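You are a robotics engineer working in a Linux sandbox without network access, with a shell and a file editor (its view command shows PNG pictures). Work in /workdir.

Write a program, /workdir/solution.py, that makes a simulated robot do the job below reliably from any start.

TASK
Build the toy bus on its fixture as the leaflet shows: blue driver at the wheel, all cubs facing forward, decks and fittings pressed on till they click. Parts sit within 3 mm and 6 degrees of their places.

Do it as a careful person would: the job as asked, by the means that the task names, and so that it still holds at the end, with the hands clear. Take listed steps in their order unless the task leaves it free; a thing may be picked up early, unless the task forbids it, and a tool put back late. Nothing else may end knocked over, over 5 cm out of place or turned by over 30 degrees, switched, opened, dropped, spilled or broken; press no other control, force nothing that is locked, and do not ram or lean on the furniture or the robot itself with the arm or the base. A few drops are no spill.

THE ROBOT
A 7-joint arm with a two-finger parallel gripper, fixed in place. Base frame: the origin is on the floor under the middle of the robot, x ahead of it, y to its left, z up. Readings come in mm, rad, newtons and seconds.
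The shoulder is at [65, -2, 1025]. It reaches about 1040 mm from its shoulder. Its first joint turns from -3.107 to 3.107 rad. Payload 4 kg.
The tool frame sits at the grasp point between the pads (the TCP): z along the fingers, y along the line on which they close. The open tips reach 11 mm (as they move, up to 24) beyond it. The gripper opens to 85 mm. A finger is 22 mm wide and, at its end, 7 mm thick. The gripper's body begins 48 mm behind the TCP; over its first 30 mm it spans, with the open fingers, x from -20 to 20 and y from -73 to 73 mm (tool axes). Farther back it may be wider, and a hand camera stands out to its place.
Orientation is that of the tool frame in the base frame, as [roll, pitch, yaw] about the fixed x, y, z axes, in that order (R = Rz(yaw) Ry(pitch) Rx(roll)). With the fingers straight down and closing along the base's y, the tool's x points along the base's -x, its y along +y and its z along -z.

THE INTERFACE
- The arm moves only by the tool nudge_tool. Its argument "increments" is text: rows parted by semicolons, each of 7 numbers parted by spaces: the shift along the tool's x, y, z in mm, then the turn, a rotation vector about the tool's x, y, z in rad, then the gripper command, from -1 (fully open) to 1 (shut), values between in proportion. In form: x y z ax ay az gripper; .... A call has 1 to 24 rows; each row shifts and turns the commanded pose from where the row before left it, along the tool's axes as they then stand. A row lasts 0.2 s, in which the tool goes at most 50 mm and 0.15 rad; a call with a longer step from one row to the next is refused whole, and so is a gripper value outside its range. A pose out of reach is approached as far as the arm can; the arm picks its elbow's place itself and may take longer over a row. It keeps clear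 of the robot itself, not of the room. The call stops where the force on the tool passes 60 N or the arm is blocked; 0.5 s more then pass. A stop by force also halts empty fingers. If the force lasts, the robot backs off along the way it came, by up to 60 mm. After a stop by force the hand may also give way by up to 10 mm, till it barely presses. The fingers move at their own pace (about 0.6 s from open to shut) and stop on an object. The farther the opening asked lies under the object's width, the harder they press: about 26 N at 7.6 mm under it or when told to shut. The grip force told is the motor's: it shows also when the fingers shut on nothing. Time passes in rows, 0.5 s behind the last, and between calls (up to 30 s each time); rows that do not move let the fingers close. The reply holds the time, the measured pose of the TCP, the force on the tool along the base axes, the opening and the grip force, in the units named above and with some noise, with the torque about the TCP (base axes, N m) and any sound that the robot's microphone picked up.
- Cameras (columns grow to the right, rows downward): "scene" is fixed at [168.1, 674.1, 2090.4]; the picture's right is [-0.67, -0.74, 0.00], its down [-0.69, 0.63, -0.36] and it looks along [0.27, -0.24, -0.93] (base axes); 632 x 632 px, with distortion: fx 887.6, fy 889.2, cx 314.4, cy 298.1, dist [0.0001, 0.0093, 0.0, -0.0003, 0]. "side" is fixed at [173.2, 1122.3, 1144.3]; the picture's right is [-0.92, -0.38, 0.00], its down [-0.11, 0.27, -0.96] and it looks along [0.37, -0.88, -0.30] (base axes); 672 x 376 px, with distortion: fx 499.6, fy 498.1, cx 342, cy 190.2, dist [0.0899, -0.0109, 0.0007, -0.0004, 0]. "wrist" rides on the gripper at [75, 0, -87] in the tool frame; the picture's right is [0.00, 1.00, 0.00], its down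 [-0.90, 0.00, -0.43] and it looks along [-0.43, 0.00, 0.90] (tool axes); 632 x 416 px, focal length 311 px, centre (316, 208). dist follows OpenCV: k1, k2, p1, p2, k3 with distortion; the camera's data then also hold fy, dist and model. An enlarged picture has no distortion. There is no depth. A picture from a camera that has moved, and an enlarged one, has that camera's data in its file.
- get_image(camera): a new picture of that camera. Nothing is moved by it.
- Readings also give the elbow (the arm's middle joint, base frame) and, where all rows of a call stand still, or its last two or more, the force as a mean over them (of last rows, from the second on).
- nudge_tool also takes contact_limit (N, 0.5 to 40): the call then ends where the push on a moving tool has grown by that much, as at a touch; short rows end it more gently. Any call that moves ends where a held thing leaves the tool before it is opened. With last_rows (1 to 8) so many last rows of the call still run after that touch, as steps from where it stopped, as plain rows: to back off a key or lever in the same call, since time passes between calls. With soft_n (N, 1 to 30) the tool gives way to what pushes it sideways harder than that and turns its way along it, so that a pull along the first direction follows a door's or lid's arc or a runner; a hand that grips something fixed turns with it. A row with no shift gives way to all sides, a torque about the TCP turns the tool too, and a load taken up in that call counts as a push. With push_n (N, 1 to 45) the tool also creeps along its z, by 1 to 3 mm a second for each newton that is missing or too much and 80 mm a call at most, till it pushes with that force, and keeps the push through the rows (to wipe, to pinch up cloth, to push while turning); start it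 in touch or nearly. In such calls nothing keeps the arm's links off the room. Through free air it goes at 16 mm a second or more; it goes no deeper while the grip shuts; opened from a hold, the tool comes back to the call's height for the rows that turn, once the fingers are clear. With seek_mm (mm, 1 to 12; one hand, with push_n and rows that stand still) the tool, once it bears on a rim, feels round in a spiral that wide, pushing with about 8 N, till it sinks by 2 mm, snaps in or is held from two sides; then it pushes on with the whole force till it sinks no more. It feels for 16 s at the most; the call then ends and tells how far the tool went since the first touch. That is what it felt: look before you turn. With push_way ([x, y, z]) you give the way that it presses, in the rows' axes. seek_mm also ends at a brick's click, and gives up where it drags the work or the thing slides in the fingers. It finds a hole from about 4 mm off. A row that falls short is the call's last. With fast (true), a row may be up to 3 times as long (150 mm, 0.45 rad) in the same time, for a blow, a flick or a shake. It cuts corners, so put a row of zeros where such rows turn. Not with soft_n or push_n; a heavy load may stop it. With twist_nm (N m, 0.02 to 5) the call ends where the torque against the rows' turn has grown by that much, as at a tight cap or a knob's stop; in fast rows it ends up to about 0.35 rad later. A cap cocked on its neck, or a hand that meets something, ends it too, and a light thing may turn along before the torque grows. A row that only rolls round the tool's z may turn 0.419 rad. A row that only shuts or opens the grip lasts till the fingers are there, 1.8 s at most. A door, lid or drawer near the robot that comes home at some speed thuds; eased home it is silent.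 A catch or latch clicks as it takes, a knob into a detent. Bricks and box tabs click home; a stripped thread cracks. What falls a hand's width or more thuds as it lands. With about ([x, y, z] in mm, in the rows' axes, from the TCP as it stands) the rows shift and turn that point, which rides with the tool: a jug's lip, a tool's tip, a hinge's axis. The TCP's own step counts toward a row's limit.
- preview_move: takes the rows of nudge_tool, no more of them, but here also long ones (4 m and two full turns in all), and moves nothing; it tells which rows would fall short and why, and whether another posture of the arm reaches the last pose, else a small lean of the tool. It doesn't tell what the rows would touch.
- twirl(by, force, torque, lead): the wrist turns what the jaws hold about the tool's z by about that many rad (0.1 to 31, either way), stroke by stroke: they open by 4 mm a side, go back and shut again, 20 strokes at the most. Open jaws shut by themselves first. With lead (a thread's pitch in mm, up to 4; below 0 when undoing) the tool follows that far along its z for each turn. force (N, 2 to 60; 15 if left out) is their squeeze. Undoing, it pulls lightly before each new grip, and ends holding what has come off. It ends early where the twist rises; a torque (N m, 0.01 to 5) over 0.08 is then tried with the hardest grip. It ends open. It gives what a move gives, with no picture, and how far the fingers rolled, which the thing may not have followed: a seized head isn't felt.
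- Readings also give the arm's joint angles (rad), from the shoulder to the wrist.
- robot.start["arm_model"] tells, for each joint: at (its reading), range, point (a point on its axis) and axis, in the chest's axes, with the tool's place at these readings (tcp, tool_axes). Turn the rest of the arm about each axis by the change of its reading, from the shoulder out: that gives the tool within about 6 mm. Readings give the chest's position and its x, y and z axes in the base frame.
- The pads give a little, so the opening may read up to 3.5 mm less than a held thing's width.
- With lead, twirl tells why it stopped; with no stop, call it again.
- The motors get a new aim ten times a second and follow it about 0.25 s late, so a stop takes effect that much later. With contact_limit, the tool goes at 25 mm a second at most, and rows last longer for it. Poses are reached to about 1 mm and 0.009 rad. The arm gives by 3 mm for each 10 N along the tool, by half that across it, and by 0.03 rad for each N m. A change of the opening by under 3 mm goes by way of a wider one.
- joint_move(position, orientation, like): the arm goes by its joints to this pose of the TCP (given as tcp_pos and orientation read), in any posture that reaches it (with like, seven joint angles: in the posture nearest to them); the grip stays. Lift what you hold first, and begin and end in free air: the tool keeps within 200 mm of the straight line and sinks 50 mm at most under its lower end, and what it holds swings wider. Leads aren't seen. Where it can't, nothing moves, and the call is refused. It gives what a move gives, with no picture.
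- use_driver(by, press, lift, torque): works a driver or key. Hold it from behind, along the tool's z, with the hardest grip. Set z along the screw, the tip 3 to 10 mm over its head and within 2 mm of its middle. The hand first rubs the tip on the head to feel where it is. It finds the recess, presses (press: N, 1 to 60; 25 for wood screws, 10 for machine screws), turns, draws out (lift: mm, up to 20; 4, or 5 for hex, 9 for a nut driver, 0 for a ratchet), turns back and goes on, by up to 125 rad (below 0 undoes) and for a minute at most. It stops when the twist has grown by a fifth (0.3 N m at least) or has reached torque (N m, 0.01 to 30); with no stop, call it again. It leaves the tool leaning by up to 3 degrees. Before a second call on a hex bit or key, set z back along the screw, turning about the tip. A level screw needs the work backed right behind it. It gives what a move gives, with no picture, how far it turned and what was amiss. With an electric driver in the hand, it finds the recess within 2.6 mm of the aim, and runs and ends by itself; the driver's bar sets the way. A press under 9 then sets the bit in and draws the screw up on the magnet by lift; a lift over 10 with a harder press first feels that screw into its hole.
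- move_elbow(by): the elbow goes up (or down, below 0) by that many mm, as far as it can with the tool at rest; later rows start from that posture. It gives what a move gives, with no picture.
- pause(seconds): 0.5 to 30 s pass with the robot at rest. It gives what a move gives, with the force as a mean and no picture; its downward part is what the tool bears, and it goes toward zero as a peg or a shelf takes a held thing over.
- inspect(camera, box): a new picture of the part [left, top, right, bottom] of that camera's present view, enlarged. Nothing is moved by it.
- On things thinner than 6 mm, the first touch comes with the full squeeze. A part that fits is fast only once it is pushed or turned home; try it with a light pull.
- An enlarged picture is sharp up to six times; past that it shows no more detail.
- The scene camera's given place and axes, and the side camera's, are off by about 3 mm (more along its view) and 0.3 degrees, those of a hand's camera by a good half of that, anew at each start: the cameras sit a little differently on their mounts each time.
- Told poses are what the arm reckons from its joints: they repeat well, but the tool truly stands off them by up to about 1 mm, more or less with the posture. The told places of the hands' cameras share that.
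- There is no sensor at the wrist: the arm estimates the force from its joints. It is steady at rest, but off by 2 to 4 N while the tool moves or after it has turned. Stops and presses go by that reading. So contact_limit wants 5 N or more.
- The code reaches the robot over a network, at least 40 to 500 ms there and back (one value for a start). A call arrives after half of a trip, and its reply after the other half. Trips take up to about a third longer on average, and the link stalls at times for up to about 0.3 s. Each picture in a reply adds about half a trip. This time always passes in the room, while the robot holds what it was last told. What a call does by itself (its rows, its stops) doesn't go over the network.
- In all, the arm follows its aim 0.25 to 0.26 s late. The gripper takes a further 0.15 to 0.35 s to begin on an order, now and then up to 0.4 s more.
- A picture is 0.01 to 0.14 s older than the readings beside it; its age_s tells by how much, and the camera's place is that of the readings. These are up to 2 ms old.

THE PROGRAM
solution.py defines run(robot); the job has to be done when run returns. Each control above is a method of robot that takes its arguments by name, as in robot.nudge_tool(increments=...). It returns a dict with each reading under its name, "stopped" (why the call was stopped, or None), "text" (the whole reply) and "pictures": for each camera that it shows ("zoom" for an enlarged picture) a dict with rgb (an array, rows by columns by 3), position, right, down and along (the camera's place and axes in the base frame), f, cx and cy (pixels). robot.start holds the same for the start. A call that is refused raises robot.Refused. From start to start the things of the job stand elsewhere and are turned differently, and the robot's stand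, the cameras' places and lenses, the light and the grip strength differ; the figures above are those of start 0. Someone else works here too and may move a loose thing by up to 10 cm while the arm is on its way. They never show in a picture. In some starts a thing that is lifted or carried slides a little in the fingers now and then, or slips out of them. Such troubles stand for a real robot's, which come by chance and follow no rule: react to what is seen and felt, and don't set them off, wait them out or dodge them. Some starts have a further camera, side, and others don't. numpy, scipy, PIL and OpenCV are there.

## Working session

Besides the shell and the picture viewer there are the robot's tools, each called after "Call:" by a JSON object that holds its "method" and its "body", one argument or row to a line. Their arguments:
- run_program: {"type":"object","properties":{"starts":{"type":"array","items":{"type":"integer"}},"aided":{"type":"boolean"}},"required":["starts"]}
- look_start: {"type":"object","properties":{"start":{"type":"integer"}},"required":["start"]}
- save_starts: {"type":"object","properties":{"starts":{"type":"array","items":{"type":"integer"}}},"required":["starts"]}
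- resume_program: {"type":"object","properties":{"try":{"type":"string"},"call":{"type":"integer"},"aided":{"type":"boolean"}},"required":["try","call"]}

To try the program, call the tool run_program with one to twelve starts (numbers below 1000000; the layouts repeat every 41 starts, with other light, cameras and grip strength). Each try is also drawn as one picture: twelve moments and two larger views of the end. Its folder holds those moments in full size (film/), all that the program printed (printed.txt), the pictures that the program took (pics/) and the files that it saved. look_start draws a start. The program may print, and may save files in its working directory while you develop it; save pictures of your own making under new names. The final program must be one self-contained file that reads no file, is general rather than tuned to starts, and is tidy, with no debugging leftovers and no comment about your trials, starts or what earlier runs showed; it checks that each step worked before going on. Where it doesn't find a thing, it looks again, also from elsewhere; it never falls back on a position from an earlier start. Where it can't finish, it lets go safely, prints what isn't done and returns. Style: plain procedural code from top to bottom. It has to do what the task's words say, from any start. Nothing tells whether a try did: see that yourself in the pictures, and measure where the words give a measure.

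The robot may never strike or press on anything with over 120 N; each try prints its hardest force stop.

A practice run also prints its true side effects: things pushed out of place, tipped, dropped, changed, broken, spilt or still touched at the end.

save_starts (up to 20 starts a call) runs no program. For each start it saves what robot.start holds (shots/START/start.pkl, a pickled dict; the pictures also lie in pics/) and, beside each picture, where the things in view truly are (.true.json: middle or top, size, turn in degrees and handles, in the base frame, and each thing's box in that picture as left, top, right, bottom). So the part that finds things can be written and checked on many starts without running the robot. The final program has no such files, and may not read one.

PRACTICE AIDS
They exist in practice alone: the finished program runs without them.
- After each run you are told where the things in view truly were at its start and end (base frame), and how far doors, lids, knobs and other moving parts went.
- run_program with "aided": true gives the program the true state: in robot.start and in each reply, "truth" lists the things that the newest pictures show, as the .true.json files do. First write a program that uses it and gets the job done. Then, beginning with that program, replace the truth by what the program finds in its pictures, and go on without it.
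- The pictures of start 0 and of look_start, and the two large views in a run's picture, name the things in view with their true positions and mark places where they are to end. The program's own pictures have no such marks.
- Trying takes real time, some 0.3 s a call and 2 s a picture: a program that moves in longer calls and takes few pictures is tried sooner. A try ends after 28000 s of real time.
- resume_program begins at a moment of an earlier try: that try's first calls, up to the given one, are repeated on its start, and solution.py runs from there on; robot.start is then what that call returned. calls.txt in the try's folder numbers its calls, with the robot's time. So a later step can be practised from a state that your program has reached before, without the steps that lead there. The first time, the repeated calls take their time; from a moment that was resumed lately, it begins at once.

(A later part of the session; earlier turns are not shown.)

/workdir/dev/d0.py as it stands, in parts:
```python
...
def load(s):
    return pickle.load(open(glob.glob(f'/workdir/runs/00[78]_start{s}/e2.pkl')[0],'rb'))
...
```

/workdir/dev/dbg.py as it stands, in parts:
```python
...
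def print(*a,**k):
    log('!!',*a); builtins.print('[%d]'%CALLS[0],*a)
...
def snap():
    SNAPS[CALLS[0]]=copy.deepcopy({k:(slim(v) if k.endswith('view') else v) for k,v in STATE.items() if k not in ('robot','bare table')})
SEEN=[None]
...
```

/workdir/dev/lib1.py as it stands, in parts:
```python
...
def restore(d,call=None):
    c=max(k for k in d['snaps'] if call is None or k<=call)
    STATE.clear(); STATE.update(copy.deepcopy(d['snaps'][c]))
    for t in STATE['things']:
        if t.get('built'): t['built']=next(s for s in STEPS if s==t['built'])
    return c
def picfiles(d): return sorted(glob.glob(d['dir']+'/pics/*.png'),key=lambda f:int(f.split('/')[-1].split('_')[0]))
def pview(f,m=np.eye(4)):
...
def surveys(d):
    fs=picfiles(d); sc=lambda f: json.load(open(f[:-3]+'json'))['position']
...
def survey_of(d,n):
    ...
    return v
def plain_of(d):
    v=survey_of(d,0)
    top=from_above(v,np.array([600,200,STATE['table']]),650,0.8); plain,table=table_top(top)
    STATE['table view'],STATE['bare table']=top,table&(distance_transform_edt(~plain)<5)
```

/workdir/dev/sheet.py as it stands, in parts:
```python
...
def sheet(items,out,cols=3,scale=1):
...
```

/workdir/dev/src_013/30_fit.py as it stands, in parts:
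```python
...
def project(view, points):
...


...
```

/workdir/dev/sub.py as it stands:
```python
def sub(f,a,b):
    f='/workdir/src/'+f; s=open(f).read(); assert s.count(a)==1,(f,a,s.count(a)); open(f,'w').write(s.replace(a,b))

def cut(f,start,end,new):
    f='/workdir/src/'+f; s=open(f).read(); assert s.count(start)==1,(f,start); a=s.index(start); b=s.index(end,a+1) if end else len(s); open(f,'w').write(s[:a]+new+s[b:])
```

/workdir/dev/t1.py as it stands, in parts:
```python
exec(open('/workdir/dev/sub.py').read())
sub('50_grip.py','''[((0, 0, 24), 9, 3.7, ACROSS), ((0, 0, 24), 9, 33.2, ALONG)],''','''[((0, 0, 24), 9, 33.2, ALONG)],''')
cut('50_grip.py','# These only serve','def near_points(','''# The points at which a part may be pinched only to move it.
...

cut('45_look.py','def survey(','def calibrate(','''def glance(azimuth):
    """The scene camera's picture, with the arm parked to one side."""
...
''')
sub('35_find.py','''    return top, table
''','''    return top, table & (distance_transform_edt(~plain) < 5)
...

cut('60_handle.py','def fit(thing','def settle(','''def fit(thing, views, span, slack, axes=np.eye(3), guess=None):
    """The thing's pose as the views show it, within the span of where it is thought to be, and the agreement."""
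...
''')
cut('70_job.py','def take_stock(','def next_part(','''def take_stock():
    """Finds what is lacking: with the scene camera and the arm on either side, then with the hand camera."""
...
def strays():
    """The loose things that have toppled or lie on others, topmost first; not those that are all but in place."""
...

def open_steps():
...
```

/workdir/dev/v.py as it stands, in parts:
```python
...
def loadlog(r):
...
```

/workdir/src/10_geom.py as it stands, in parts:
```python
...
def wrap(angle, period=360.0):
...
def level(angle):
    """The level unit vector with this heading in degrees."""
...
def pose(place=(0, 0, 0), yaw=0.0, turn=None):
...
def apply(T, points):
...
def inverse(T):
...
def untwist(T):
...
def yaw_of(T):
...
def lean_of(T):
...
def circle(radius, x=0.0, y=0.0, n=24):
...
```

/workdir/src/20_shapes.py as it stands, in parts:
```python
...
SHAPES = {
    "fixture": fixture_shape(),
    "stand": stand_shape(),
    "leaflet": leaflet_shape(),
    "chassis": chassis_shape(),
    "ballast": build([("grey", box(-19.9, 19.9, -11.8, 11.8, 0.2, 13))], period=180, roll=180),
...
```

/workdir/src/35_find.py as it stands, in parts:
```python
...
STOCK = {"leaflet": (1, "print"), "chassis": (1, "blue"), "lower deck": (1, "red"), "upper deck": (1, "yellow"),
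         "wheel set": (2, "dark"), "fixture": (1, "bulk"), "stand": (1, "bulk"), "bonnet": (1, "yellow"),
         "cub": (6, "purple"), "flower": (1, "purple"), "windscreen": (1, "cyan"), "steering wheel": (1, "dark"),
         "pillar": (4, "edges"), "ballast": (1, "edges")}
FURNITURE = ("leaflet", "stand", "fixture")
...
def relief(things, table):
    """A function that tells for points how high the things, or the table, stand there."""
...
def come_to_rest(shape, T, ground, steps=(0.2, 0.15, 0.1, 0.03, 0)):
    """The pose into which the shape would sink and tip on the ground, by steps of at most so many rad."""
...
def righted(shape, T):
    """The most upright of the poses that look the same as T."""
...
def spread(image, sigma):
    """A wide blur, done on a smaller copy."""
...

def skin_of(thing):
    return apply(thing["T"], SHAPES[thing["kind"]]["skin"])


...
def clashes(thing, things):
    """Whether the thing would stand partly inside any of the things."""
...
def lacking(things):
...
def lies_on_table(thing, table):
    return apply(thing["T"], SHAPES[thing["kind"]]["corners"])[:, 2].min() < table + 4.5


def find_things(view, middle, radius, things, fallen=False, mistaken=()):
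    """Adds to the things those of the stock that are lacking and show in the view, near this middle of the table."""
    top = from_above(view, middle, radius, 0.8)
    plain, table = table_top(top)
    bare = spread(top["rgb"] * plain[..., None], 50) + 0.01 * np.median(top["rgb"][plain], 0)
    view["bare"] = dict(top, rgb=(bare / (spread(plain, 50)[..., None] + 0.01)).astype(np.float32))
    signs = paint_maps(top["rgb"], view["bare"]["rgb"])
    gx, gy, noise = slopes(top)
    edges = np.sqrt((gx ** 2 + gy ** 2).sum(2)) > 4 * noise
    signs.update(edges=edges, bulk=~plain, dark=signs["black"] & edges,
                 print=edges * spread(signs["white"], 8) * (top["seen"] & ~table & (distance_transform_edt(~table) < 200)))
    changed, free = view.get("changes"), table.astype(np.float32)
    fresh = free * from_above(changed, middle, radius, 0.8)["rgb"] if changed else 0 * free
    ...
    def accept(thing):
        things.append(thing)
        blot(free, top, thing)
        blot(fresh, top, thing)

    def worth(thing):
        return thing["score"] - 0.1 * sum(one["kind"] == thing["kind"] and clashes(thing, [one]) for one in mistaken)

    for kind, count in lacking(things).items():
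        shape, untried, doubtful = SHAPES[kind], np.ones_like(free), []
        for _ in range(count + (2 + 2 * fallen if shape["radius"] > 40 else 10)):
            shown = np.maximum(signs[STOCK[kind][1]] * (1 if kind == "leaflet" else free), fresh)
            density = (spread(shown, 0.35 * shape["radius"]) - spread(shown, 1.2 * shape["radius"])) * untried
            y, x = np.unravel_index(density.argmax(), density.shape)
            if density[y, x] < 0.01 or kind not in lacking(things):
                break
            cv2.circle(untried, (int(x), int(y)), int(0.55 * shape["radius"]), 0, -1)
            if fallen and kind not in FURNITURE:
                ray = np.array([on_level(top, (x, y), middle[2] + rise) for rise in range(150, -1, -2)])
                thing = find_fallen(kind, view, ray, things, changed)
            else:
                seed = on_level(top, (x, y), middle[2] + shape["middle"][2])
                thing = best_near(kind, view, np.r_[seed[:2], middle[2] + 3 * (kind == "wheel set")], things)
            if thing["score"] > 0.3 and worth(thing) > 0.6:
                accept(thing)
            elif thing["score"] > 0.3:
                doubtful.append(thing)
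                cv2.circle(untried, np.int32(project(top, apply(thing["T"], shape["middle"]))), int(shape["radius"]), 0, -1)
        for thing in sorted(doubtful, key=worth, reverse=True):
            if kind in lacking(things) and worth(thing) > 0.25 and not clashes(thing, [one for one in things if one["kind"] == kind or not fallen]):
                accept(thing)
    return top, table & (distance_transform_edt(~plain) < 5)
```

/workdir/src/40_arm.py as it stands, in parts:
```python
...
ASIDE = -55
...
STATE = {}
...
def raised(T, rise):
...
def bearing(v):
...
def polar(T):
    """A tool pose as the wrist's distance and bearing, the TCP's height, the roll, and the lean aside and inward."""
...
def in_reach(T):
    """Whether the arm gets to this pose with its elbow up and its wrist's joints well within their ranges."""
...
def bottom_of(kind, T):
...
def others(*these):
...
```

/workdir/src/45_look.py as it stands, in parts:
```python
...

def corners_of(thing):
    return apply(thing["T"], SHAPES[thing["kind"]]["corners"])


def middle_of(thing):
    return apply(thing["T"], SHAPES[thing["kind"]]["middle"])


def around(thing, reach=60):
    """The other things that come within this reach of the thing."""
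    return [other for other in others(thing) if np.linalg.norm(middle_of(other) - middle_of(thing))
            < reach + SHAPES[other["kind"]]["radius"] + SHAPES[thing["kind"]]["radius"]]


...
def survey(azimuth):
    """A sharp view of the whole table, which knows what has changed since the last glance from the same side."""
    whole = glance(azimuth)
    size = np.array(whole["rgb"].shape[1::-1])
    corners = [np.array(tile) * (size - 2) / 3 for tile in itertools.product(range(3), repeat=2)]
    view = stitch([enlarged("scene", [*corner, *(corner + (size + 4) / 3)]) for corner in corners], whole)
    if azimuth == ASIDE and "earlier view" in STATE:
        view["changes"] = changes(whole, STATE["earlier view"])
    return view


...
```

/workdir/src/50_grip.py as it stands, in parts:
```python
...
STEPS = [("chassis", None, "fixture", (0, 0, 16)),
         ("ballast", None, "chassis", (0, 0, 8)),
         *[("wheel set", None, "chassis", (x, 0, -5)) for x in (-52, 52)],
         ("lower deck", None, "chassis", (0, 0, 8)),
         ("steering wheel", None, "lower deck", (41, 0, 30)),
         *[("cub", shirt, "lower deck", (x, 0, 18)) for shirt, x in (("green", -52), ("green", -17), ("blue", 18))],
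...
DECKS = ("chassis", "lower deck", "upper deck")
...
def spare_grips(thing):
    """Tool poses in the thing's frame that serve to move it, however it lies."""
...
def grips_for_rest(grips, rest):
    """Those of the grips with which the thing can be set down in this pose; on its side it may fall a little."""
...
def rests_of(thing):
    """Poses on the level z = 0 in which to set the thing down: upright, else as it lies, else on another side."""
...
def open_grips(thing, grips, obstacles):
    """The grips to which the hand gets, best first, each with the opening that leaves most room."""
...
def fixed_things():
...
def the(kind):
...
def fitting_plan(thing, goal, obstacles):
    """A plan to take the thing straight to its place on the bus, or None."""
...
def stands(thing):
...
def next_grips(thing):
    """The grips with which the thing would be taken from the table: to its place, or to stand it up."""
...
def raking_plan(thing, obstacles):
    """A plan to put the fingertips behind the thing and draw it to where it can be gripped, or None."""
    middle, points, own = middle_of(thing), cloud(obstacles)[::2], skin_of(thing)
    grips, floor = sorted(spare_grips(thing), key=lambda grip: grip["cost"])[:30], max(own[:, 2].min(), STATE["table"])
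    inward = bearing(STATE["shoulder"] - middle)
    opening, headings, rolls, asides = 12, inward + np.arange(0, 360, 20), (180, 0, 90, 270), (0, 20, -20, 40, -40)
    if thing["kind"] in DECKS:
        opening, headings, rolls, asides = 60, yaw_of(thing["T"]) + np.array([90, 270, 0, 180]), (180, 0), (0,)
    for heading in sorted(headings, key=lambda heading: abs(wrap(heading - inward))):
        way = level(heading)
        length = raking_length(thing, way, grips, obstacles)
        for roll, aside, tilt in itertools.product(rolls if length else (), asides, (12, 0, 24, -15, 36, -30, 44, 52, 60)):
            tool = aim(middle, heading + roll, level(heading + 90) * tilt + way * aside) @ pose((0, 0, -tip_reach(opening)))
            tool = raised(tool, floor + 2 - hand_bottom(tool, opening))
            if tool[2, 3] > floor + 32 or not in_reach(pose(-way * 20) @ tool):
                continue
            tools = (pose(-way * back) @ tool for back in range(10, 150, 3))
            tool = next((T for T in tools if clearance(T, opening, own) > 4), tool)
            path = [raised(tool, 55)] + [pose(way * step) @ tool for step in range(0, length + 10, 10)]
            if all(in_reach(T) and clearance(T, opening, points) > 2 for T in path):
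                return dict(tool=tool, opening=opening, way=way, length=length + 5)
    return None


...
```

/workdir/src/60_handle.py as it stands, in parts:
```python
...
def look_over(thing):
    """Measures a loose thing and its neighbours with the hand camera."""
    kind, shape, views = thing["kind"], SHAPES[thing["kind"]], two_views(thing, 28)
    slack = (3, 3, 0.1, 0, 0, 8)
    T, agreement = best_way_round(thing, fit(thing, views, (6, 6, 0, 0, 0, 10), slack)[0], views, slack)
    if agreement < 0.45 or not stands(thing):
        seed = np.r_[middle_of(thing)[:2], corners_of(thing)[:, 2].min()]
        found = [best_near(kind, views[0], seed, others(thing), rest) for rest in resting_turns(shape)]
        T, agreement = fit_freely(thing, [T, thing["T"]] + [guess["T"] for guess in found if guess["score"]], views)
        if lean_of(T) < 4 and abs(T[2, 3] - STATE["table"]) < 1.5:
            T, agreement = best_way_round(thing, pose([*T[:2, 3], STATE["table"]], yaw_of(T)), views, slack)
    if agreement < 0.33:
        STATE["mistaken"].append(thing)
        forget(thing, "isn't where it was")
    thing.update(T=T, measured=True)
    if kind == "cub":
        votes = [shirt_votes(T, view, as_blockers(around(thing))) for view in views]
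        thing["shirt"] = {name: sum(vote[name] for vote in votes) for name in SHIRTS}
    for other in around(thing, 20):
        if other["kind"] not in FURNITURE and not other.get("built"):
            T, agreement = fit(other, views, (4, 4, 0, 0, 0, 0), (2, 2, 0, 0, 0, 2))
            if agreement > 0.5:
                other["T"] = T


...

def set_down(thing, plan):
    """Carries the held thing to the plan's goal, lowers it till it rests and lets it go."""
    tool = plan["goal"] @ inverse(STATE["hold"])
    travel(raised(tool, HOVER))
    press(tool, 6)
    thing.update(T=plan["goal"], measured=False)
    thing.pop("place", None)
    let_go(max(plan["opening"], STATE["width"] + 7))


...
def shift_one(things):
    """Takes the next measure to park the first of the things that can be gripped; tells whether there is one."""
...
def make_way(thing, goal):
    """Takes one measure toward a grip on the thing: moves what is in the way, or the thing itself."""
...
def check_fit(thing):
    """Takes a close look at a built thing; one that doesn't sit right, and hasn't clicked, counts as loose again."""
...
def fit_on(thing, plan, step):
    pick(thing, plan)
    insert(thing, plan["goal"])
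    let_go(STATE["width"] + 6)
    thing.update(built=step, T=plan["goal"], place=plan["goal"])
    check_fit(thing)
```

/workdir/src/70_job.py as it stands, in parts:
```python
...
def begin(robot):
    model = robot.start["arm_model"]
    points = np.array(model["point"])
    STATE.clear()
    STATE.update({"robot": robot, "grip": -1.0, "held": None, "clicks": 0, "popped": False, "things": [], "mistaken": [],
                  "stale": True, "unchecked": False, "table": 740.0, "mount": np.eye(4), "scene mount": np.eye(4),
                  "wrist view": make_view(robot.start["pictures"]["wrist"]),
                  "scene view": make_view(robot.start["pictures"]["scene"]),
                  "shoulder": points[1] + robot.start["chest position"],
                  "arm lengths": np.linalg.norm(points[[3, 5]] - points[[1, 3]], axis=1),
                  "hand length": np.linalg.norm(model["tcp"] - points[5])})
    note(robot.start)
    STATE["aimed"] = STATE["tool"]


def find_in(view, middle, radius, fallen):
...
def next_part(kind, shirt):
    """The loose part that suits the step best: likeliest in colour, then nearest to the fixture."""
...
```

View /workdir/dev/m1.png

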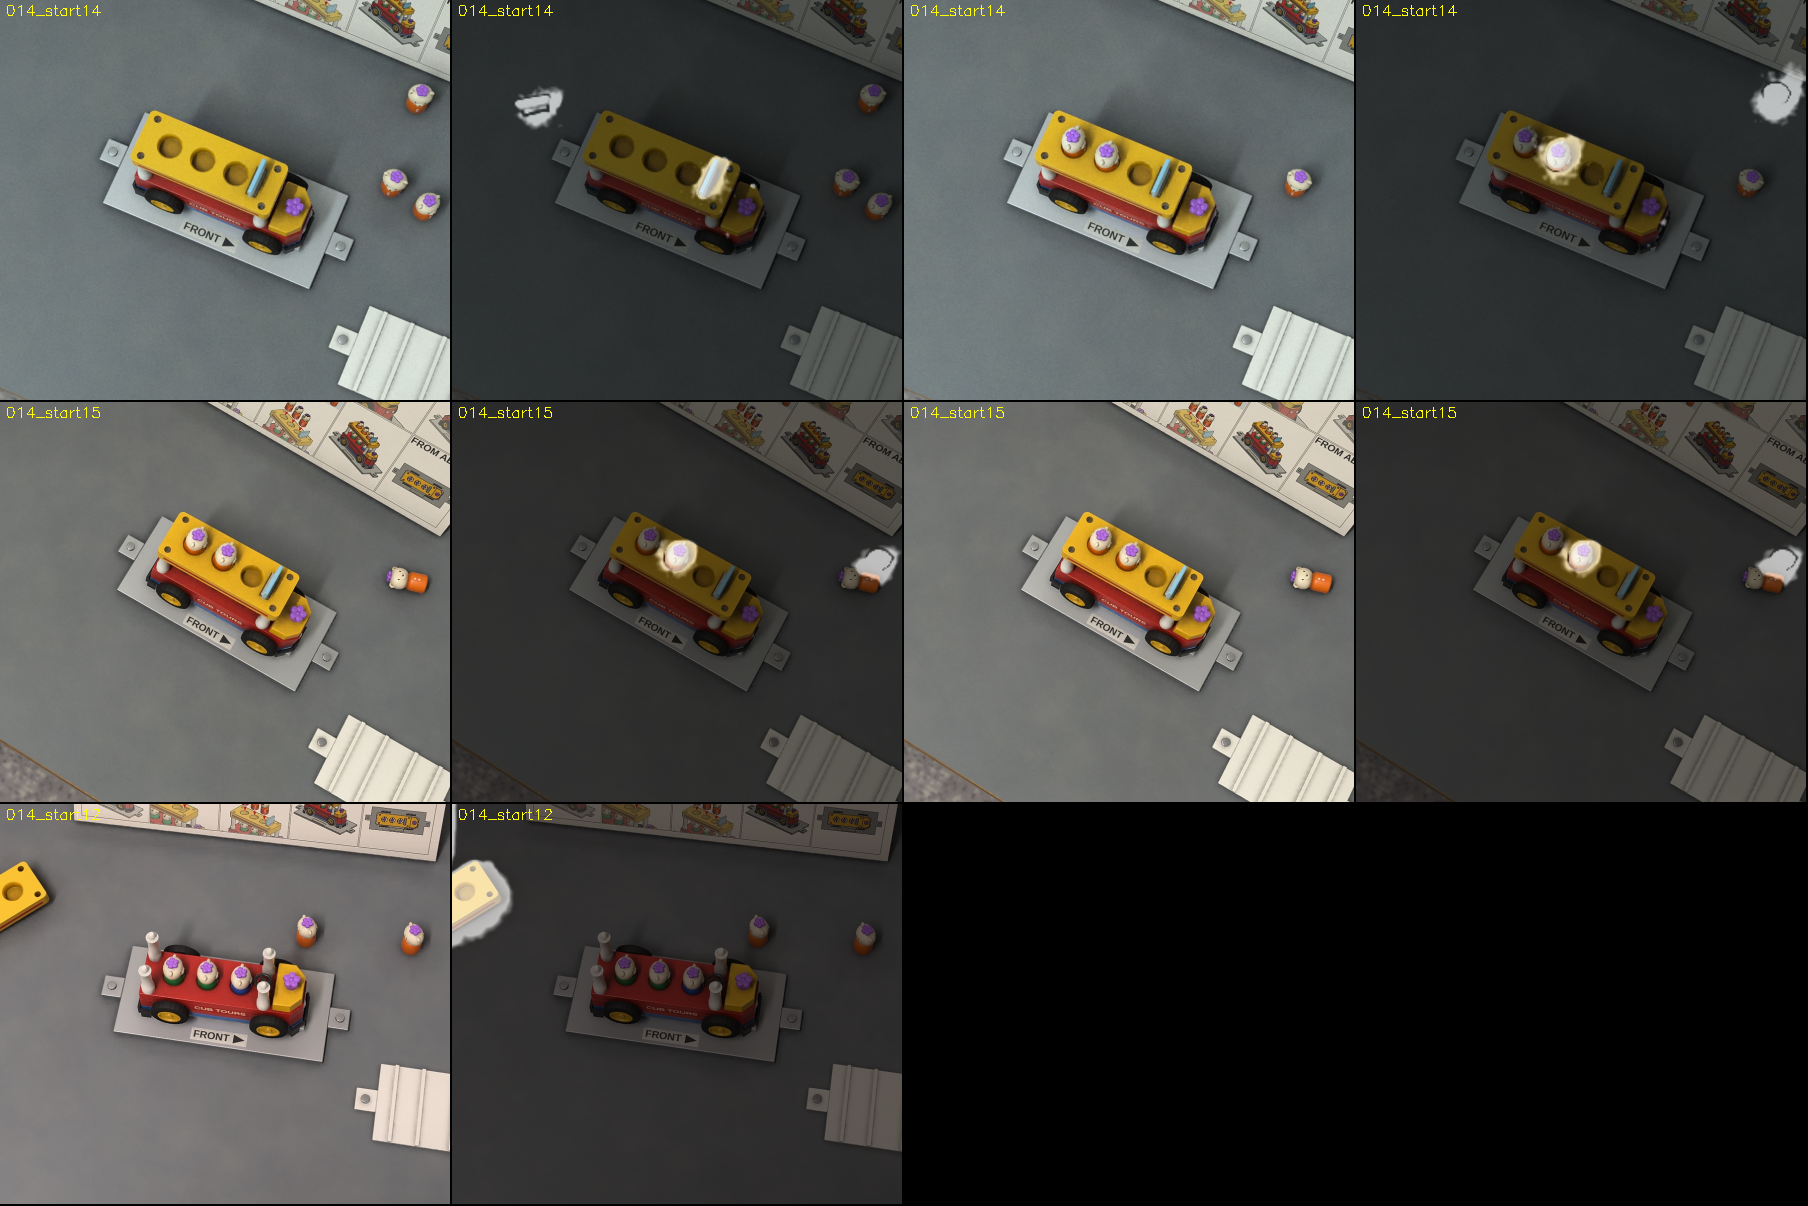

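```bash
cd /workdir; cat > dev/e.py <<'EOF'
exec(open('/workdir/dev/sub.py').read())
cut('35_find.py','''    for kind, count in lacking(things).items():
        shape, untried''','''            if fallen and kind not in FURNITURE:''','''    def seeds(kind, count):
        """The pixels at which the kind's sign shows best on the free table, then those that have changed most."""
        size = SHAPES[kind]["radius"]
        for sign, mask in ((signs[STOCK[kind][1]], table | True if kind == "leaflet" else free), (fresh, 1)):
            untried = np.ones_like(free)
            for _ in range(count + (2 + 2 * fallen if size > 40 else 10)):
                for thing in doubtful:
                    cv2.circle(untried, np.int32(project(top, middle_of(thing))), int(size), 0, -1)
                density = (spread(sign * mask, 0.35 * size) - spread(sign * mask, 1.2 * size)) * untried
                y, x = np.unravel_index(density.argmax(), density.shape)
                if density[y, x] < 0.01 or kind not in lacking(things):
                    break
                cv2.circle(untried, (int(x), int(y)), int(0.55 * size), 0, -1)
                yield x, y

    for kind, count in lacking(things).items():
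        shape, doubtful = SHAPES[kind], []
        for x, y in seeds(kind, count):
''')
sub('35_find.py','''                doubtful.append(thing)
                cv2.circle(untried, np.int32(project(top, apply(thing["T"], shape["middle"]))), int(shape["radius"]), 0, -1)
''','''                doubtful.append(thing)
''')
sub('35_find.py','''table | True if kind == "leaflet" else free''','''1 if kind == "leaflet" else free''')
sub('35_find.py','''def skin_of(thing):''','''def corners_of(thing):
    return apply(thing["T"], SHAPES[thing["kind"]]["corners"])


def middle_of(thing):
    return apply(thing["T"], SHAPES[thing["kind"]]["middle"])


def skin_of(thing):''')
cut('45_look.py','def corners_of(thing):','def around','')
sub('35_find.py','''    return apply(thing["T"], SHAPES[thing["kind"]]["corners"])[:, 2].min() < table + 4.5''','''    return corners_of(thing)[:, 2].min() < table + 4.5''')
sub('45_look.py','''    if azimuth == ASIDE and "earlier view" in STATE:''','''    if azimuth == ASIDE and STATE["earlier view"]:''')
sub('45_look.py','''which knows what has changed since the last glance from the same side."""''','''which knows what has changed since a pick that went wrong began."""''')
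sub('70_job.py','''"stale": True, "unchecked": False,''','''"stale": True, "unchecked": False, "earlier view": None,''')
sub('60_handle.py','''    thing.update(built=step, T=plan["goal"], place=plan["goal"])
    check_fit(thing)
''','''    thing.update(built=step, T=plan["goal"], place=plan["goal"])
    check_fit(thing)
    STATE["earlier view"] = None
''')
sub('60_handle.py','''            set_down(thing, plan)
        elif''','''            set_down(thing, plan)
            STATE["earlier view"] = None
        elif''')
cut('50_grip.py','''    grips, floor = sorted(spare''','''        way = level(heading)''','''    grips, floor = sorted(spare_grips(thing), key=lambda grip: grip["cost"]), max(own[:, 2].min(), STATE["table"])
    grips, deck, inward = grips[:20] + grips[20::12], thing["kind"] in DECKS, bearing(STATE["shoulder"] - middle)
    opening, rolls, asides = (60, (180, 0), (0,)) if deck else (12, (180, 0, 90, 270), (0, 20, -20, 40, -40))
    for turn in sorted(range(0, 360, 15), key=lambda turn: abs(wrap(yaw_of(thing["T"]) + turn - inward))
                       + 1.5 * deck * abs(wrap(turn - 90, 180))):
        heading = yaw_of(thing["T"]) + turn
''')
EOF
python3 dev/e.py; sed -i "s/{k:(slim(v) if k.endswith('view') else v)/{k:(slim(v) if k.endswith('view') and v else v)/" dev/dbg.py
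cat > dev/t.py <<'EOF'
exec(open('/workdir/dev/lib1.py').read())
for r,c,n,ch in (('014_start1',80,1,1),('014_start14',671,1,0),('014_start14',776,3,0),('014_start15',763,2,0),('014_start12',793,5,0),('014_start2',257,1,1),('014_start2',308,2,1),('014_start2',367,3,1),('014_start15',562,1,1),('014_start16',219,1,1),('014_start18',351,1,1)):
    d=loadlog(r); restore(d,c+1); v=survey_of(d,n); before=list(STATE['things']); t=time.time()
    if not ch: v.pop('changes')
    STATE['mistaken']=[]
    print(r,lacking(STATE['things']),end=' '); top,_=find_in(v,np.array([600,200,STATE['table']]),650,True)
    print([(x['kind'],middle_of(x),round(x['score'],2),round(lean_of(x['T']))) for x in STATE['things'][len(before):]],'%.0fs'%(time.time()-t))
d=loadlog('014_start12')
for c,k in ((812,'windscreen'),(725,'upper deck'),(739,'upper deck'),(753,'upper deck')):
    restore(d,c); plain_of(d); th=[t for t in STATE['things'] if t['kind']==k][0]
    t=time.time(); p=raking_plan(th,others(th)); print(th['T'][:3,3],yaw_of(th['T']),p and (p['way'],p['length'],polar(p['tool'])),time.time()-t)
EOF
python3 dev/t.py
```

```text
014_start1 {'ballast': 1} [('ballast', array([439.87, 207.39, 751.16]), np.float64(0.88), 10)] 6s
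014_start14 {'cub': 1} [('cub', array([728.11,  40.84, 761.27]), np.float64(0.69), 0)] 3s
014_start14 {'cub': 1} [('cub', array([728.1 ,  40.84, 761.27]), np.float64(0.69), 0)] 3s
014_start15 {'cub': 1} [('cub', array([673.81, 127.84, 751.63]), np.float64(0.69), 90)] 3s
014_start12 {'windscreen': 1} [('windscreen', array([681.61, 556.56, 744.2 ]), np.float64(0.64), 96)] 1s
014_start2 {'cub': 1} [('cub', array([621.31,  66.54, 751.53]), np.float64(0.8), 87)] 2s
014_start2 {'cub': 1} [('cub', array([ 600.67, -148.97,  752.34]), np.float64(0.66), 86)] 2s
014_start2 {'cub': 1} [('cub', array([647.11, 253.41, 752.34]), np.float64(0.61), 86)] 2s
014_start15 {'pillar': 1} [('pillar', array([601.96, 127.21, 765.57]), np.float64(0.78), 0)] 1s
014_start16 {'lower deck': 1} [('lower deck', array([414.01, 444.73, 760.2 ]), np.float64(0.68), 180)] 4s
014_start18 {'bonnet': 1} [('bonnet', array([423.97, 240.94, 751.29]), np.float64(0.52), 0)] 22s
[668.23 561.96 747.93] 149.75801284395894 (array([-0.71, -0.7 ,  0.  ]), 165, array([676.44,  50.54, 772.84,  -5.78, -23.52, -33.8 ])) 0.5236523151397705
[662.79 571.29 748.86] 132.69182124835893 None 10.213566064834595
[615.38 522.47 741.09] 142.15986012353122 None 8.7675461769104
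[601.71 505.91 741.07] 142.50466251562403 None 7.505904674530029
```

```bash
cd /workdir; cat > dev/e.py <<'EOF'
exec(open('/workdir/dev/sub.py').read())
sub('35_find.py','''    return top, table & (distance_transform_edt(~plain) < 5)''','''    return top, table & ((distance_transform_edt(~plain) < 5) | (distance_transform_edt(~table | (free > 0)) < 14))''')
sub('35_find.py','''    """Adds to the things those of the stock that are lacking and show in the view, near this middle of the table."""''','''    """Adds to the things those of the stock that are lacking and show in the view, near this middle of the table.

    Gives the view from above, and in it the pixels of the table on which nothing unknown stands.
    """''')
EOF
python3 dev/e.py
python3 - <<'EOF'
s=open('/workdir/dev/lib1.py').read()
s=s[:s.index('def plain_of')]+'''def plain_of(d):
    now=dict(STATE); c=sorted(d['snaps'])[1]; restore(d,c); th=STATE['things']; STATE.update(now)
    STATE['table view'],STATE['bare table']=find_things(survey_of(d,0) if 0 else dict(survey_of(d,0),pose=pview(picfiles(d)[surveys(d)[0]])['pose']),np.array([600,200,740]),650,th)
    STATE['table view']['pose']=pose(STATE['table view']['pose'][:3,3]+the('fixture')['T'][:3,3]-[t for t in th if t['kind']=='fixture'][0]['T'][:3,3],turn=STATE['table view']['pose'][:3,:3])
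'''
open('/workdir/dev/lib1.py','w').write(s)
EOF
cat > dev/t.py <<'EOF'
exec(open('/workdir/dev/lib1.py').read())
d=loadlog('014_start12')
for c,k in ((812,'windscreen'),(725,'upper deck'),(739,'upper deck'),(753,'upper deck')):
    restore(d,c); plain_of(d); th=[t for t in STATE['things'] if t['kind']==k][0]
    t=time.time(); p=raking_plan(th,others(th)); print(th['T'][:3,3],yaw_of(th['T']),p and (p['way'],p['length'],polar(p['tool'])),time.time()-t)
it=[]
for r in ('014_start12','014_start14','014_start1'):
    d=loadlog(r); restore(d,100); plain_of(d); it.append((r,np.uint8(STATE['table view']['rgb']*(0.35+0.65*STATE['bare table'][...,None]))))
sheet(it,'/workdir/dev/m1.png',3,0.6)
EOF
python3 dev/t.py
```

```text
[668.23 561.96 747.93] 149.75801284395894 (array([-0.71, -0.7 ,  0.  ]), 65, array([676.04,  41.48, 770.02,   3.27,   2.06, -35.94])) 0.13741493225097656
[662.79 571.29 748.86] 132.69182124835893 (array([-0.89, -0.46,  0.  ]), 125, array([699.08,  46.86, 765.44, -19.17, -14.45, -41.56])) 1.298703908920288
[615.38 522.47 741.09] 142.15986012353122 (array([-0.93, -0.38,  0.  ]), 65, array([703.36,  45.38, 765.29, -23.22,  -9.46, -22.06])) 0.5748105049133301
[601.71 505.91 741.07] 142.50466251562403 (array([-0.99, -0.13,  0.  ]), 45, array([701.66,  45.56, 765.27, -38.05, -14.79, -18.9 ])) 0.46909594535827637
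```

View /workdir/dev/m1.png

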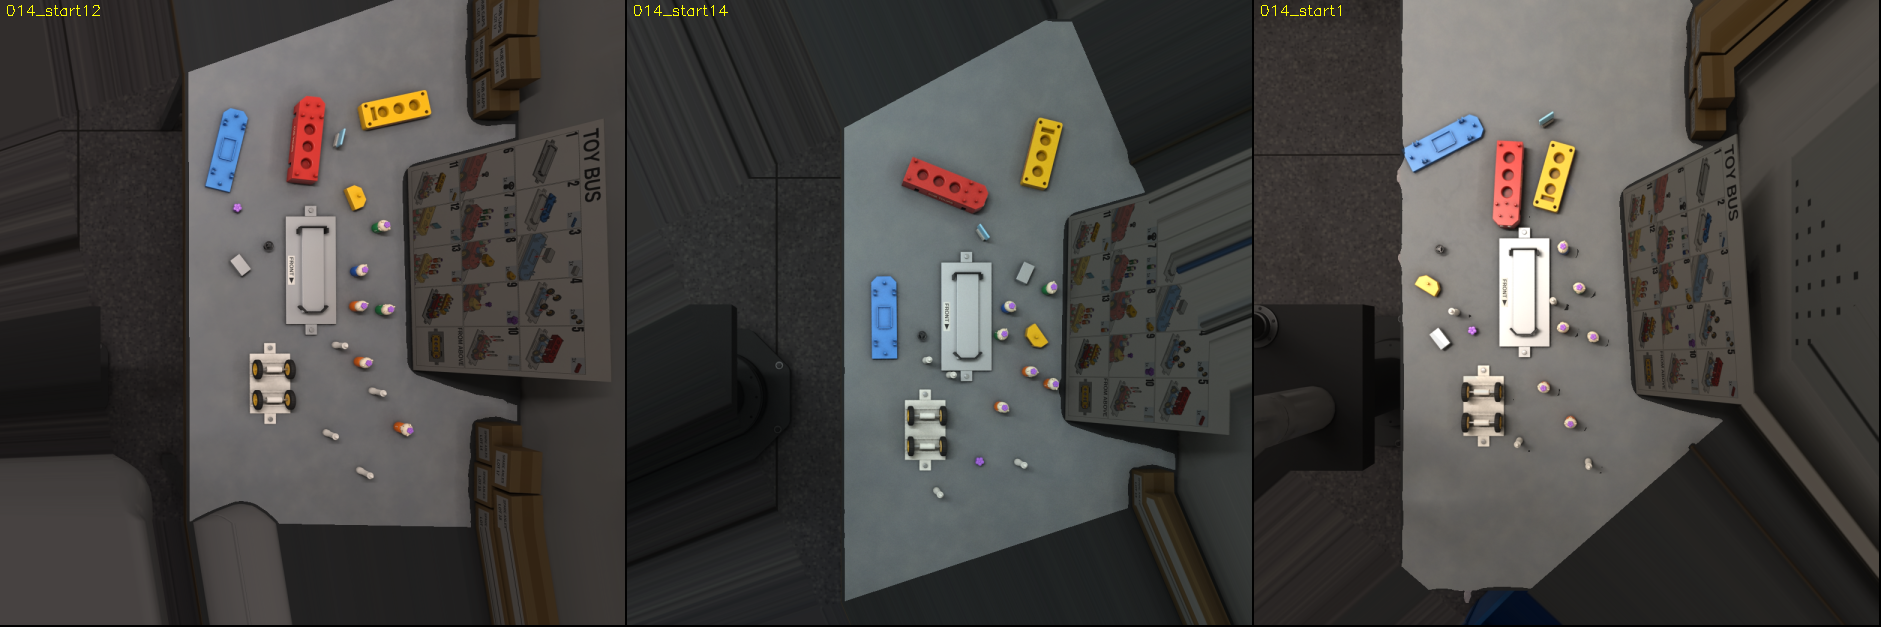

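```bash
cd /workdir; cat > dev/cover.py <<'EOF'
exec(open('/workdir/dev/lib1.py').read())
seed=int(sys.argv[1]); rng=np.random.default_rng(seed); OUT=[]; ACT=[]
def look_over(t): t['measured']=True
def pick(t,p): pass
def set_down(t,p):
    ACT.append('move %s->%.0f'%(t['kind'],lean_of(p['goal']))); t['T']=raised(p['goal'],-p['fall'])
def rake(t,p):
    ACT.append('rake %d'%p['length']); t['T']=come_to_rest(SHAPES[t['kind']],pose(p['way']*(p['length']-5))@t['T'],relief(others(t),STATE['table']))
    if lean_of(t['T'])<4: t['T']=pose([*t['T'][:2,3],STATE['table']],yaw_of(t['T']))
for r in sys.argv[3:]:
    d=loadlog(r); restore(d,100); plain_of(d); tv=STATE['table view'],STATE['bare table']
    for it in range(int(sys.argv[2])):
        k=rng.integers(0,20)
        for c in sorted(d['snaps'])[2:]:
            restore(d,c)
            if STEPS.index(open_steps()[0])>=k if open_steps() else 1: break
        if not open_steps(): continue
        STATE['table view'],STATE['bare table']=tv
        step=open_steps()[0]; kind,shirt,support,place=step; th=next_part(kind,shirt)
        if not th: continue
        goal=the(support)['T']@pose(place); sh=SHAPES[kind]; ground=relief(others(th),STATE['table']); home=th['T']
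        for _ in range(50):
            u=rng.uniform(0,1); p=home[:3,3]*(1-u)+goal[:3,3]*u+np.r_[rng.normal(0,30,2),0]
            R=Rotation.random(random_state=rng).as_matrix() if sh['radius']<50 else pose(yaw=yaw_of(home)*(1-u)+yaw_of(goal)*u+rng.normal(0,20))[:3,:3]
            T=come_to_rest(sh,pose(p,turn=R),ground,[0.2]*12+[0.1,0.1,0.05,0.03,0.01,0])
            T2=come_to_rest(sh,T,ground,[0.2,0.1,0.03,0])
            th['T']=righted(sh,T2)
            low=bottom_of(kind,T2)-STATE['table']
            if np.abs(untwist(inverse(T)@T2)[3:]).max()<4 and not clashes(th,others(th)) and (low<8 or sh['radius']>50 or rng.random()<0.15) and T2[0,3]>270: break
        if lean_of(th['T'])<4 and low<1.5: th['T']=pose([*th['T'][:2,3],STATE['table']],yaw_of(th['T']))
        st=copy.deepcopy(dict(STATE,**{'table view':None,'bare table':None})); i=[t is th for t in STATE['things']].index(True)
        info='%s step %d %s rel %s lean %.0f low %.0f'%(r,STEPS.index(step),kind,apply(inverse(the('fixture')['T']),middle_of(th)).round(),lean_of(th['T']),low)
        ACT.clear(); t0=time.time(); ok=False
        for t in STATE['things']: t['measured']=True
        try:
            for n in range(7):
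                if shift_one(strays()): continue
                if lean_of(th['T'])<8 and fitting_plan(th,goal,others(th)): ok=True; break
                make_way(th,goal)
        except Setback as e: ACT.append(str(e))
        print('OK  ' if ok else 'FAIL',info,ACT,'%.0fs'%(time.time()-t0),flush=True)
        if not ok: OUT.append((r,st,i,goal)); pickle.dump(OUT,open('/workdir/dev/cover%d.pkl'%seed,'wb'))
EOF
export OMP_NUM_THREADS=1 OPENBLAS_NUM_THREADS=1
(timeout 560 python3 dev/cover.py 1 9 014_start6 014_start8 014_start9 014_start13 014_start14 > dev/c1.txt 2>&1 &) ; timeout 560 python3 dev/cover.py 2 9 014_start15 014_start16 014_start18 014_start19 014_start2 > dev/c2.txt 2>&1; cat dev/c1.txt dev/c2.txt | cut -c1-200
```

```text
OK   014_start6 step 9 bonnet rel [120.   0.  20.] lean 91 low 6 ['move bonnet->0'] 1s
FAIL 014_start6 step 10 flower rel [92. 30. 16.] lean 127 low 6 ['the flower offers no grip'] 12s
OK   014_start6 step 2 wheel set rel [  16. -100.   20.] lean 0 low 0 [] 0s
OK   014_start6 step 9 bonnet rel [  93. -144.   10.] lean 152 low 0 ['move bonnet->90', 'move bonnet->0'] 2s
OK   014_start6 step 17 cub rel [214. 123.  11.] lean 90 low 0 ['move cub->90', 'move cub->0'] 3s
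OK   014_start6 step 9 bonnet rel [ 85. -69.  17.] lean 95 low 0 ['move bonnet->90', 'move bonnet->0'] 3s
OK   014_start6 step 11 pillar rel [-26.  89.   7.] lean 91 low 0 ['move pillar->91', 'move pillar->0'] 9s
FAIL 014_start6 step 16 windscreen rel [-43. 199.   4.] lean 96 low 0 ['rake 205', 'rake 85', 'rake 45', 'rake 45', 'rake 105', 'rake 45', 'rake 45'] 7s
OK   014_start6 step 16 windscreen rel [-16.  48.  21.] lean 3 low 5 ['move windscreen->0'] 2s
FAIL 014_start8 step 16 windscreen rel [ -65. -138.    4.] lean 96 low -0 ['rake 45', 'rake 45', 'rake 45', 'rake 45', 'rake 45', 'rake 45', 'rake 45'] 16s
OK   014_start8 step 15 upper deck rel [-153.   72.   10.] lean 6 low 0 ['move upper deck->0'] 2s
OK   014_start8 step 7 cub rel [48. 76. 10.] lean 89 low -0 ['move cub->0'] 5s
OK   014_start8 step 3 wheel set rel [274. -87.  24.] lean 3 low 3 [] 0s
OK   014_start8 step 13 pillar rel [100. -83.   7.] lean 91 low -0 ['move pillar->91', 'move pillar->0'] 7s
OK   014_start8 step 3 wheel set rel [ 184. -135.   20.] lean 0 low -0 [] 0s
OK   014_start8 step 6 cub rel [19. 89. 11.] lean 90 low -0 ['move cub->90', 'move cub->0'] 8s
OK   014_start8 step 17 cub rel [-6. 71. 12.] lean 100 low -0 ['move cub->88', 'move cub->0'] 7s
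OK   014_start8 step 8 cub rel [ 8. 63. 12.] lean 104 low -0 ['move cub->88', 'move cub->0'] 7s
OK   014_start9 step 19 cub rel [235.  96.  21.] lean 0 low 0 [] 0s
OK   014_start9 step 19 cub rel [130.  46.  12.] lean 87 low 0 ['move cub->0'] 4s
OK   014_start9 step 5 steering wheel rel [-55. -95.   8.] lean 180 low 0 ['move steering wheel->76', 'move steering wheel->0'] 12s
OK   014_start9 step 7 cub rel [  8. 118.  10.] lean 89 low 0 ['move cub->0'] 3s
OK   014_start9 step 19 cub rel [221. 141.  21.] lean 0 low 0 [] 0s
OK   014_start9 step 2 wheel set rel [ 159. -112.   23.] lean 6 low 0 ['move wheel set->0'] 2s
OK   014_start9 step 17 cub rel [ 71. 112.  12.] lean 87 low 0 ['move cub->0'] 5s
OK   014_start9 step 15 upper deck rel [-198.   62.    8.] lean 0 low 0 [] 0s
OK   014_start9 step 10 flower rel [-120. -104.    8.] lean 80 low 0 ['move flower->80', 'move flower->0'] 2s
OK   014_start13 step 7 cub rel [120. 160.  12.] lean 86 low 0 ['move cub->86', 'move cub->0'] 2s
OK   014_start13 step 3 wheel set rel [125. -84.  20.] lean 0 low 0 [] 0s
OK   014_start13 step 9 bonnet rel [ 83. -77.  13.] lean 7 low 0 ['move bonnet->0'] 1s
OK   014_start13 step 3 wheel set rel [162. -87.  23.] lean 5 low 0 ['move wheel set->0'] 1s
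OK   014_start13 step 0 chassis rel [-210.  -44.   33.] lean 15 low 0 ['move chassis->0'] 1s
OK   014_start13 step 1 ballast rel [-84. 117.   7.] lean 0 low 0 [] 0s
OK   014_start13 step 13 pillar rel [119.  27.  10.] lean 82 low 0 ['move pillar->91', 'move pillar->0'] 5s
OK   014_start13 step 2 wheel set rel [197. -84.  24.] lean 3 low 2 [] 0s
OK   014_start13 step 3 wheel set rel [159. -41.  20.] lean 0 low 0 [] 0s
FAIL 014_start14 step 8 cub rel [ 1. 59. 15.] lean 75 low 0 ['the cub offers no grip'] 17s
OK   014_start14 step 3 wheel set rel [138. -98.  20.] lean 0 low -0 [] 0s
FAIL 014_start14 step 16 windscreen rel [-152.  -19.    6.] lean 105 low -0 ['rake 65', 'rake 45', 'rake 45', 'rake 45', 'rake 45', 'rake 45', 'rake 45'] 8s
OK   014_start14 step 14 pillar rel [172.  28.   7.] lean 91 low -0 ['move pillar->91', 'move pillar->0'] 4s
OK   014_start14 step 0 chassis rel [  2. -22.  25.] lean 11 low 0 ['move chassis->0'] 3s
OK   014_start14 step 1 ballast rel [-73.  84.   7.] lean 0 low -0 ['move cub->0'] 4s
OK   014_start14 step 12 pillar rel [145.  -1.   7.] lean 91 low -0 ['move pillar->91', 'move pillar->0'] 5s
OK   014_start14 step 4 lower deck rel [-260.  -54.   19.] lean 0 low -0 [] 0s
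FAIL 014_start14 step 16 windscreen rel [-119.   42.    7.] lean 102 low 0 ['the windscreen offers no grip'] 7s
FAIL 014_start15 step 16 windscreen rel [-138.   41.    4.] lean 96 low 0 ['rake 45', 'rake 65', 'rake 85', 'rake 45', 'rake 45', 'rake 45', 'rake 45'] 4s
OK   014_start15 step 5 steering wheel rel [-18. -48.  13.] lean 78 low 5 ['rake 125', 'move steering wheel->0'] 23s
OK   014_start15 step 19 cub rel [28. 59. 13.] lean 109 low 0 ['rake 125', 'move cub->0'] 20s
OK   014_start15 step 4 lower deck rel [-40. -12.  65.] lean 25 low 27 ['move lower deck->0'] 2s
OK   014_start15 step 1 ballast rel [-39.  19.  37.] lean 54 low 24 ['rake 125', 'move ballast->0'] 3s
OK   014_start15 step 16 windscreen rel [-102.  -44.    9.] lean 101 low 4 ['move windscreen->0'] 1s
OK   014_start15 step 17 cub rel [ 10. -99.  11.] lean 90 low 0 ['move cub->90', 'move cub->0'] 9s
OK   014_start15 step 12 pillar rel [-108.   18.   13.] lean 90 low 6 ['move pillar->91', 'move pillar->0'] 6s
OK   014_start15 step 12 pillar rel [-62.  99.   7.] lean 91 low 0 ['move pillar->91', 'move pillar->0'] 5s
FAIL 014_start16 step 0 chassis rel [-87.  15.  26.] lean 13 low 5 ['the chassis offers no grip'] 1s
OK   014_start16 step 19 cub rel [244. 202.  11.] lean 90 low -0 ['move cub->90', 'move cub->0'] 2s
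OK   014_start16 step 15 upper deck rel [-272.  108.    8.] lean 0 low -0 ['rake 45', 'move upper deck->0'] 3s
OK   014_start16 step 2 wheel set rel [ 52. -53.  37.] lean 33 low -0 ['move wheel set->0'] 1s
OK   014_start16 step 5 steering wheel rel [  23. -110.    8.] lean 76 low -0 ['move steering wheel->0'] 3s
OK   014_start16 step 9 bonnet rel [-32. 118.  19.] lean 90 low -0 ['rake 225', 'move bonnet->90', 'move bonnet->0'] 3s
FAIL 014_start16 step 10 flower rel [-77. -93.   8.] lean 180 low -0 ['rake 45', 'rake 45', 'rake 45', 'rake 45', 'rake 45', 'rake 45', 'rake 45'] 43s
FAIL 014_start16 step 6 cub rel [ 3. 81. 10.] lean 89 low -0 ['the cub offers no grip'] 12s
OK   014_start16 step 17 cub rel [146. -59.  21.] lean 0 low -0 [] 0s
OK   014_start18 step 19 cub rel [ 92. -60.  13.] lean 108 low -0 ['move cub->92', 'move cub->0'] 5s
OK   014_start18 step 5 steering wheel rel [-80. -80.  10.] lean 34 low -0 ['move steering wheel->0'] 3s
FAIL 014_start18 step 16 windscreen rel [17. 62.  6.] lean 83 low 0 ['rake 165', 'the windscreen offers no grip'] 12s
OK   014_start18 step 19 cub rel [213.  -6.  21.] lean 0 low -0 [] 0s
OK   014_start18 step 3 wheel set rel [165.   0.  23.] lean 5 low -0 ['move wheel set->0'] 2s
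OK   014_start18 step 4 lower deck rel [-188.   35.   27.] lean 19 low -0 ['move lower deck->0'] 1s
OK   014_start18 step 7 cub rel [ 23. 142.  11.] lean 87 low -0 ['move cub->87', 'move cub->0'] 4s
OK   014_start18 step 9 bonnet rel [ 39. -77.  22.] lean 64 low -0 ['rake 165', 'move bonnet->0'] 6s
OK   014_start18 step 9 bonnet rel [ -38. -130.   11.] lean 146 low -0 ['move bonnet->90', 'move bonnet->0'] 1s
FAIL 014_start19 step 16 windscreen rel [48. 98.  4.] lean 96 low -0 ['rake 45', 'rake 45', 'move cub->0', 'move cub->0', 'move cub->0', 'move cub->0', 'move cub->0'] 17s
OK   014_start19 step 3 wheel set rel [188. -39.  20.] lean 0 low -0 [] 0s
OK   014_start19 step 2 wheel set rel [ -2. -38.  35.] lean 16 low 5 ['move wheel set->0'] 2s
OK   014_start19 step 11 pillar rel [ -69. -133.    7.] lean 91 low -0 ['move pillar->91', 'move pillar->0'] 5s
OK   014_start19 step 17 cub rel [ 61. 102.  11.] lean 89 low -0 ['move cub->89', 'move cub->0'] 7s
OK   014_start19 step 14 pillar rel [122.   9.  13.] lean 90 low 6 ['move pillar->91', 'move pillar->0'] 7s
FAIL 014_start19 step 5 steering wheel rel [ -7. -48.  13.] lean 74 low 5 ['the steering wheel offers no grip'] 15s
OK   014_start19 step 15 upper deck rel [-113.  128.    8.] lean 0 low -0 [] 0s
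OK   014_start19 step 4 lower deck rel [-133.   10.   44.] lean 17 low 0 ['move lower deck->0'] 1s
OK   014_start2 step 2 wheel set rel [-72. -29.  29.] lean 5 low 6 ['move wheel set->0'] 2s
OK   014_start2 step 12 pillar rel [188. 112.   7.] lean 91 low -0 ['move pillar->0'] 3s
OK   014_start2 step 5 steering wheel rel [34. 60. 10.] lean 97 low -0 ['move steering wheel->78', 'move steering wheel->0'] 7s
OK   014_start2 step 9 bonnet rel [ 78. -52.  21.] lean 128 low -0 ['move bonnet->90', 'move bonnet->0'] 1s
OK   014_start2 step 6 cub rel [60. 68. 11.] lean 87 low 0 ['move cub->89', 'move cub->0'] 8s
FAIL 014_start2 step 1 ballast rel [-217. -130.   12.] lean 90 low -0 ['rake 45', 'rake 45', 'rake 45', 'rake 45', 'rake 45', 'rake 45', 'rake 45'] 19s
OK   014_start2 step 12 pillar rel [161. 117.   7.] lean 91 low -0 ['move pillar->0'] 4s
OK   014_start2 step 5 steering wheel rel [  14. -125.    8.] lean 0 low -0 [] 0s
OK   014_start2 step 5 steering wheel rel [-23.  -3.  62.] lean 76 low 54 ['move steering wheel->0'] 2s
```

```bash
cd /workdir; cat > dev/t.py <<'EOF'
exec(open('/workdir/dev/lib1.py').read())
for f in (1,2):
  for r,st,i,goal in pickle.load(open('/workdir/dev/cover%d.pkl'%f,'rb')):
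    STATE.clear(); STATE.update(st); th=STATE['things'][i]
    g=list(spare_grips(th)); reach=[x for x in g if in_reach(th['T']@x['pose'])]; og=open_grips(th,g,others(th)); of=open_grips(th,g,fixed_things())
    rests=[(round(lean_of(R)),len(grips_for_rest(g,R)),len(grips_for_rest(og,R)),len(next_grips(dict(th,T=pose((400,0,STATE['table']))@R))) if grips_for_rest(g,R) else '-') for R in rests_of(th)]
    print(r,th['kind'],apply(inverse(the('fixture')['T']),middle_of(th)).round(),'up',th['T'][2,:3],'grips',len(g),len(reach),len(of),len(og),[x for x in rests if x[1]][:6],flush=True)
EOF
python3 dev/t.py
```

```text
014_start6 flower [92. 30. 16.] up [-0.76 -0.25 -0.6 ] grips 78 56 0 0 [(74, 22, 0, 7)]
014_start6 windscreen [-43. 199.   4.] up [ 0.99 -0.   -0.11] grips 4 0 0 0 [(96, 4, 0, 0), (96, 4, 0, 0)]
014_start8 windscreen [ -65. -138.    4.] up [ 0.99  0.   -0.11] grips 4 4 4 4 [(96, 4, 4, 0), (96, 4, 4, 0)]
014_start14 cub [ 1. 59. 15.] up [0.38 0.89 0.26] grips 352 159 0 0 [(0, 46, 0, 10), (87, 315, 0, 20), (89, 47, 0, 20), (87, 89, 0, 20), (86, 131, 0, 20), (87, 315, 0, 20)]
014_start14 windscreen [-152.  -19.    6.] up [ 0.97 -0.   -0.26] grips 25 8 4 4 [(96, 23, 4, 0), (96, 23, 4, 0)]
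014_start14 windscreen [-119.   42.    7.] up [ 0.97  0.15 -0.21] grips 8 3 2 2 [(96, 8, 2, 0), (96, 8, 2, 0)]
014_start15 windscreen [-138.   41.    4.] up [ 0.99 -0.   -0.11] grips 4 4 2 2 [(96, 4, 2, 0), (96, 4, 2, 0)]
014_start16 chassis [-87.  15.  26.] up [ 0.07 -0.21  0.98] grips 317 1 0 0 [(0, 30, 0, 30)]
014_start16 flower [-77. -93.   8.] up [ 0.  0. -1.] grips 540 406 242 242 []
014_start16 cub [ 3. 81. 10.] up [-0.85  0.52  0.02] grips 494 196 0 0 [(0, 26, 0, 10), (89, 494, 0, 20), (87, 196, 0, 20), (89, 494, 0, 20), (87, 210, 0, 20), (86, 161, 0, 20)]
014_start18 windscreen [17. 62.  6.] up [0.99 0.01 0.12] grips 56 12 0 0 [(0, 14, 0, 10), (96, 48, 0, 0), (96, 48, 0, 0)]
014_start19 windscreen [48. 98.  4.] up [-0.99 -0.   -0.11] grips 8 8 4 4 [(96, 8, 4, 0), (96, 8, 4, 0)]
014_start19 steering wheel [ -7. -48.  13.] up [ 0.83 -0.48  0.27] grips 439 152 0 0 [(0, 29, 0, 60), (76, 426, 0, 14), (76, 17, 0, 16), (76, 103, 0, 14), (76, 180, 0, 18), (76, 426, 0, 14)]
014_start2 ballast [-217. -130.   12.] up [-0.  1.  0.] grips 204 124 120 118 [(90, 204, 118, 0), (90, 22, 22, 0), (90, 26, 20, 0), (90, 204, 118, 0)]
```

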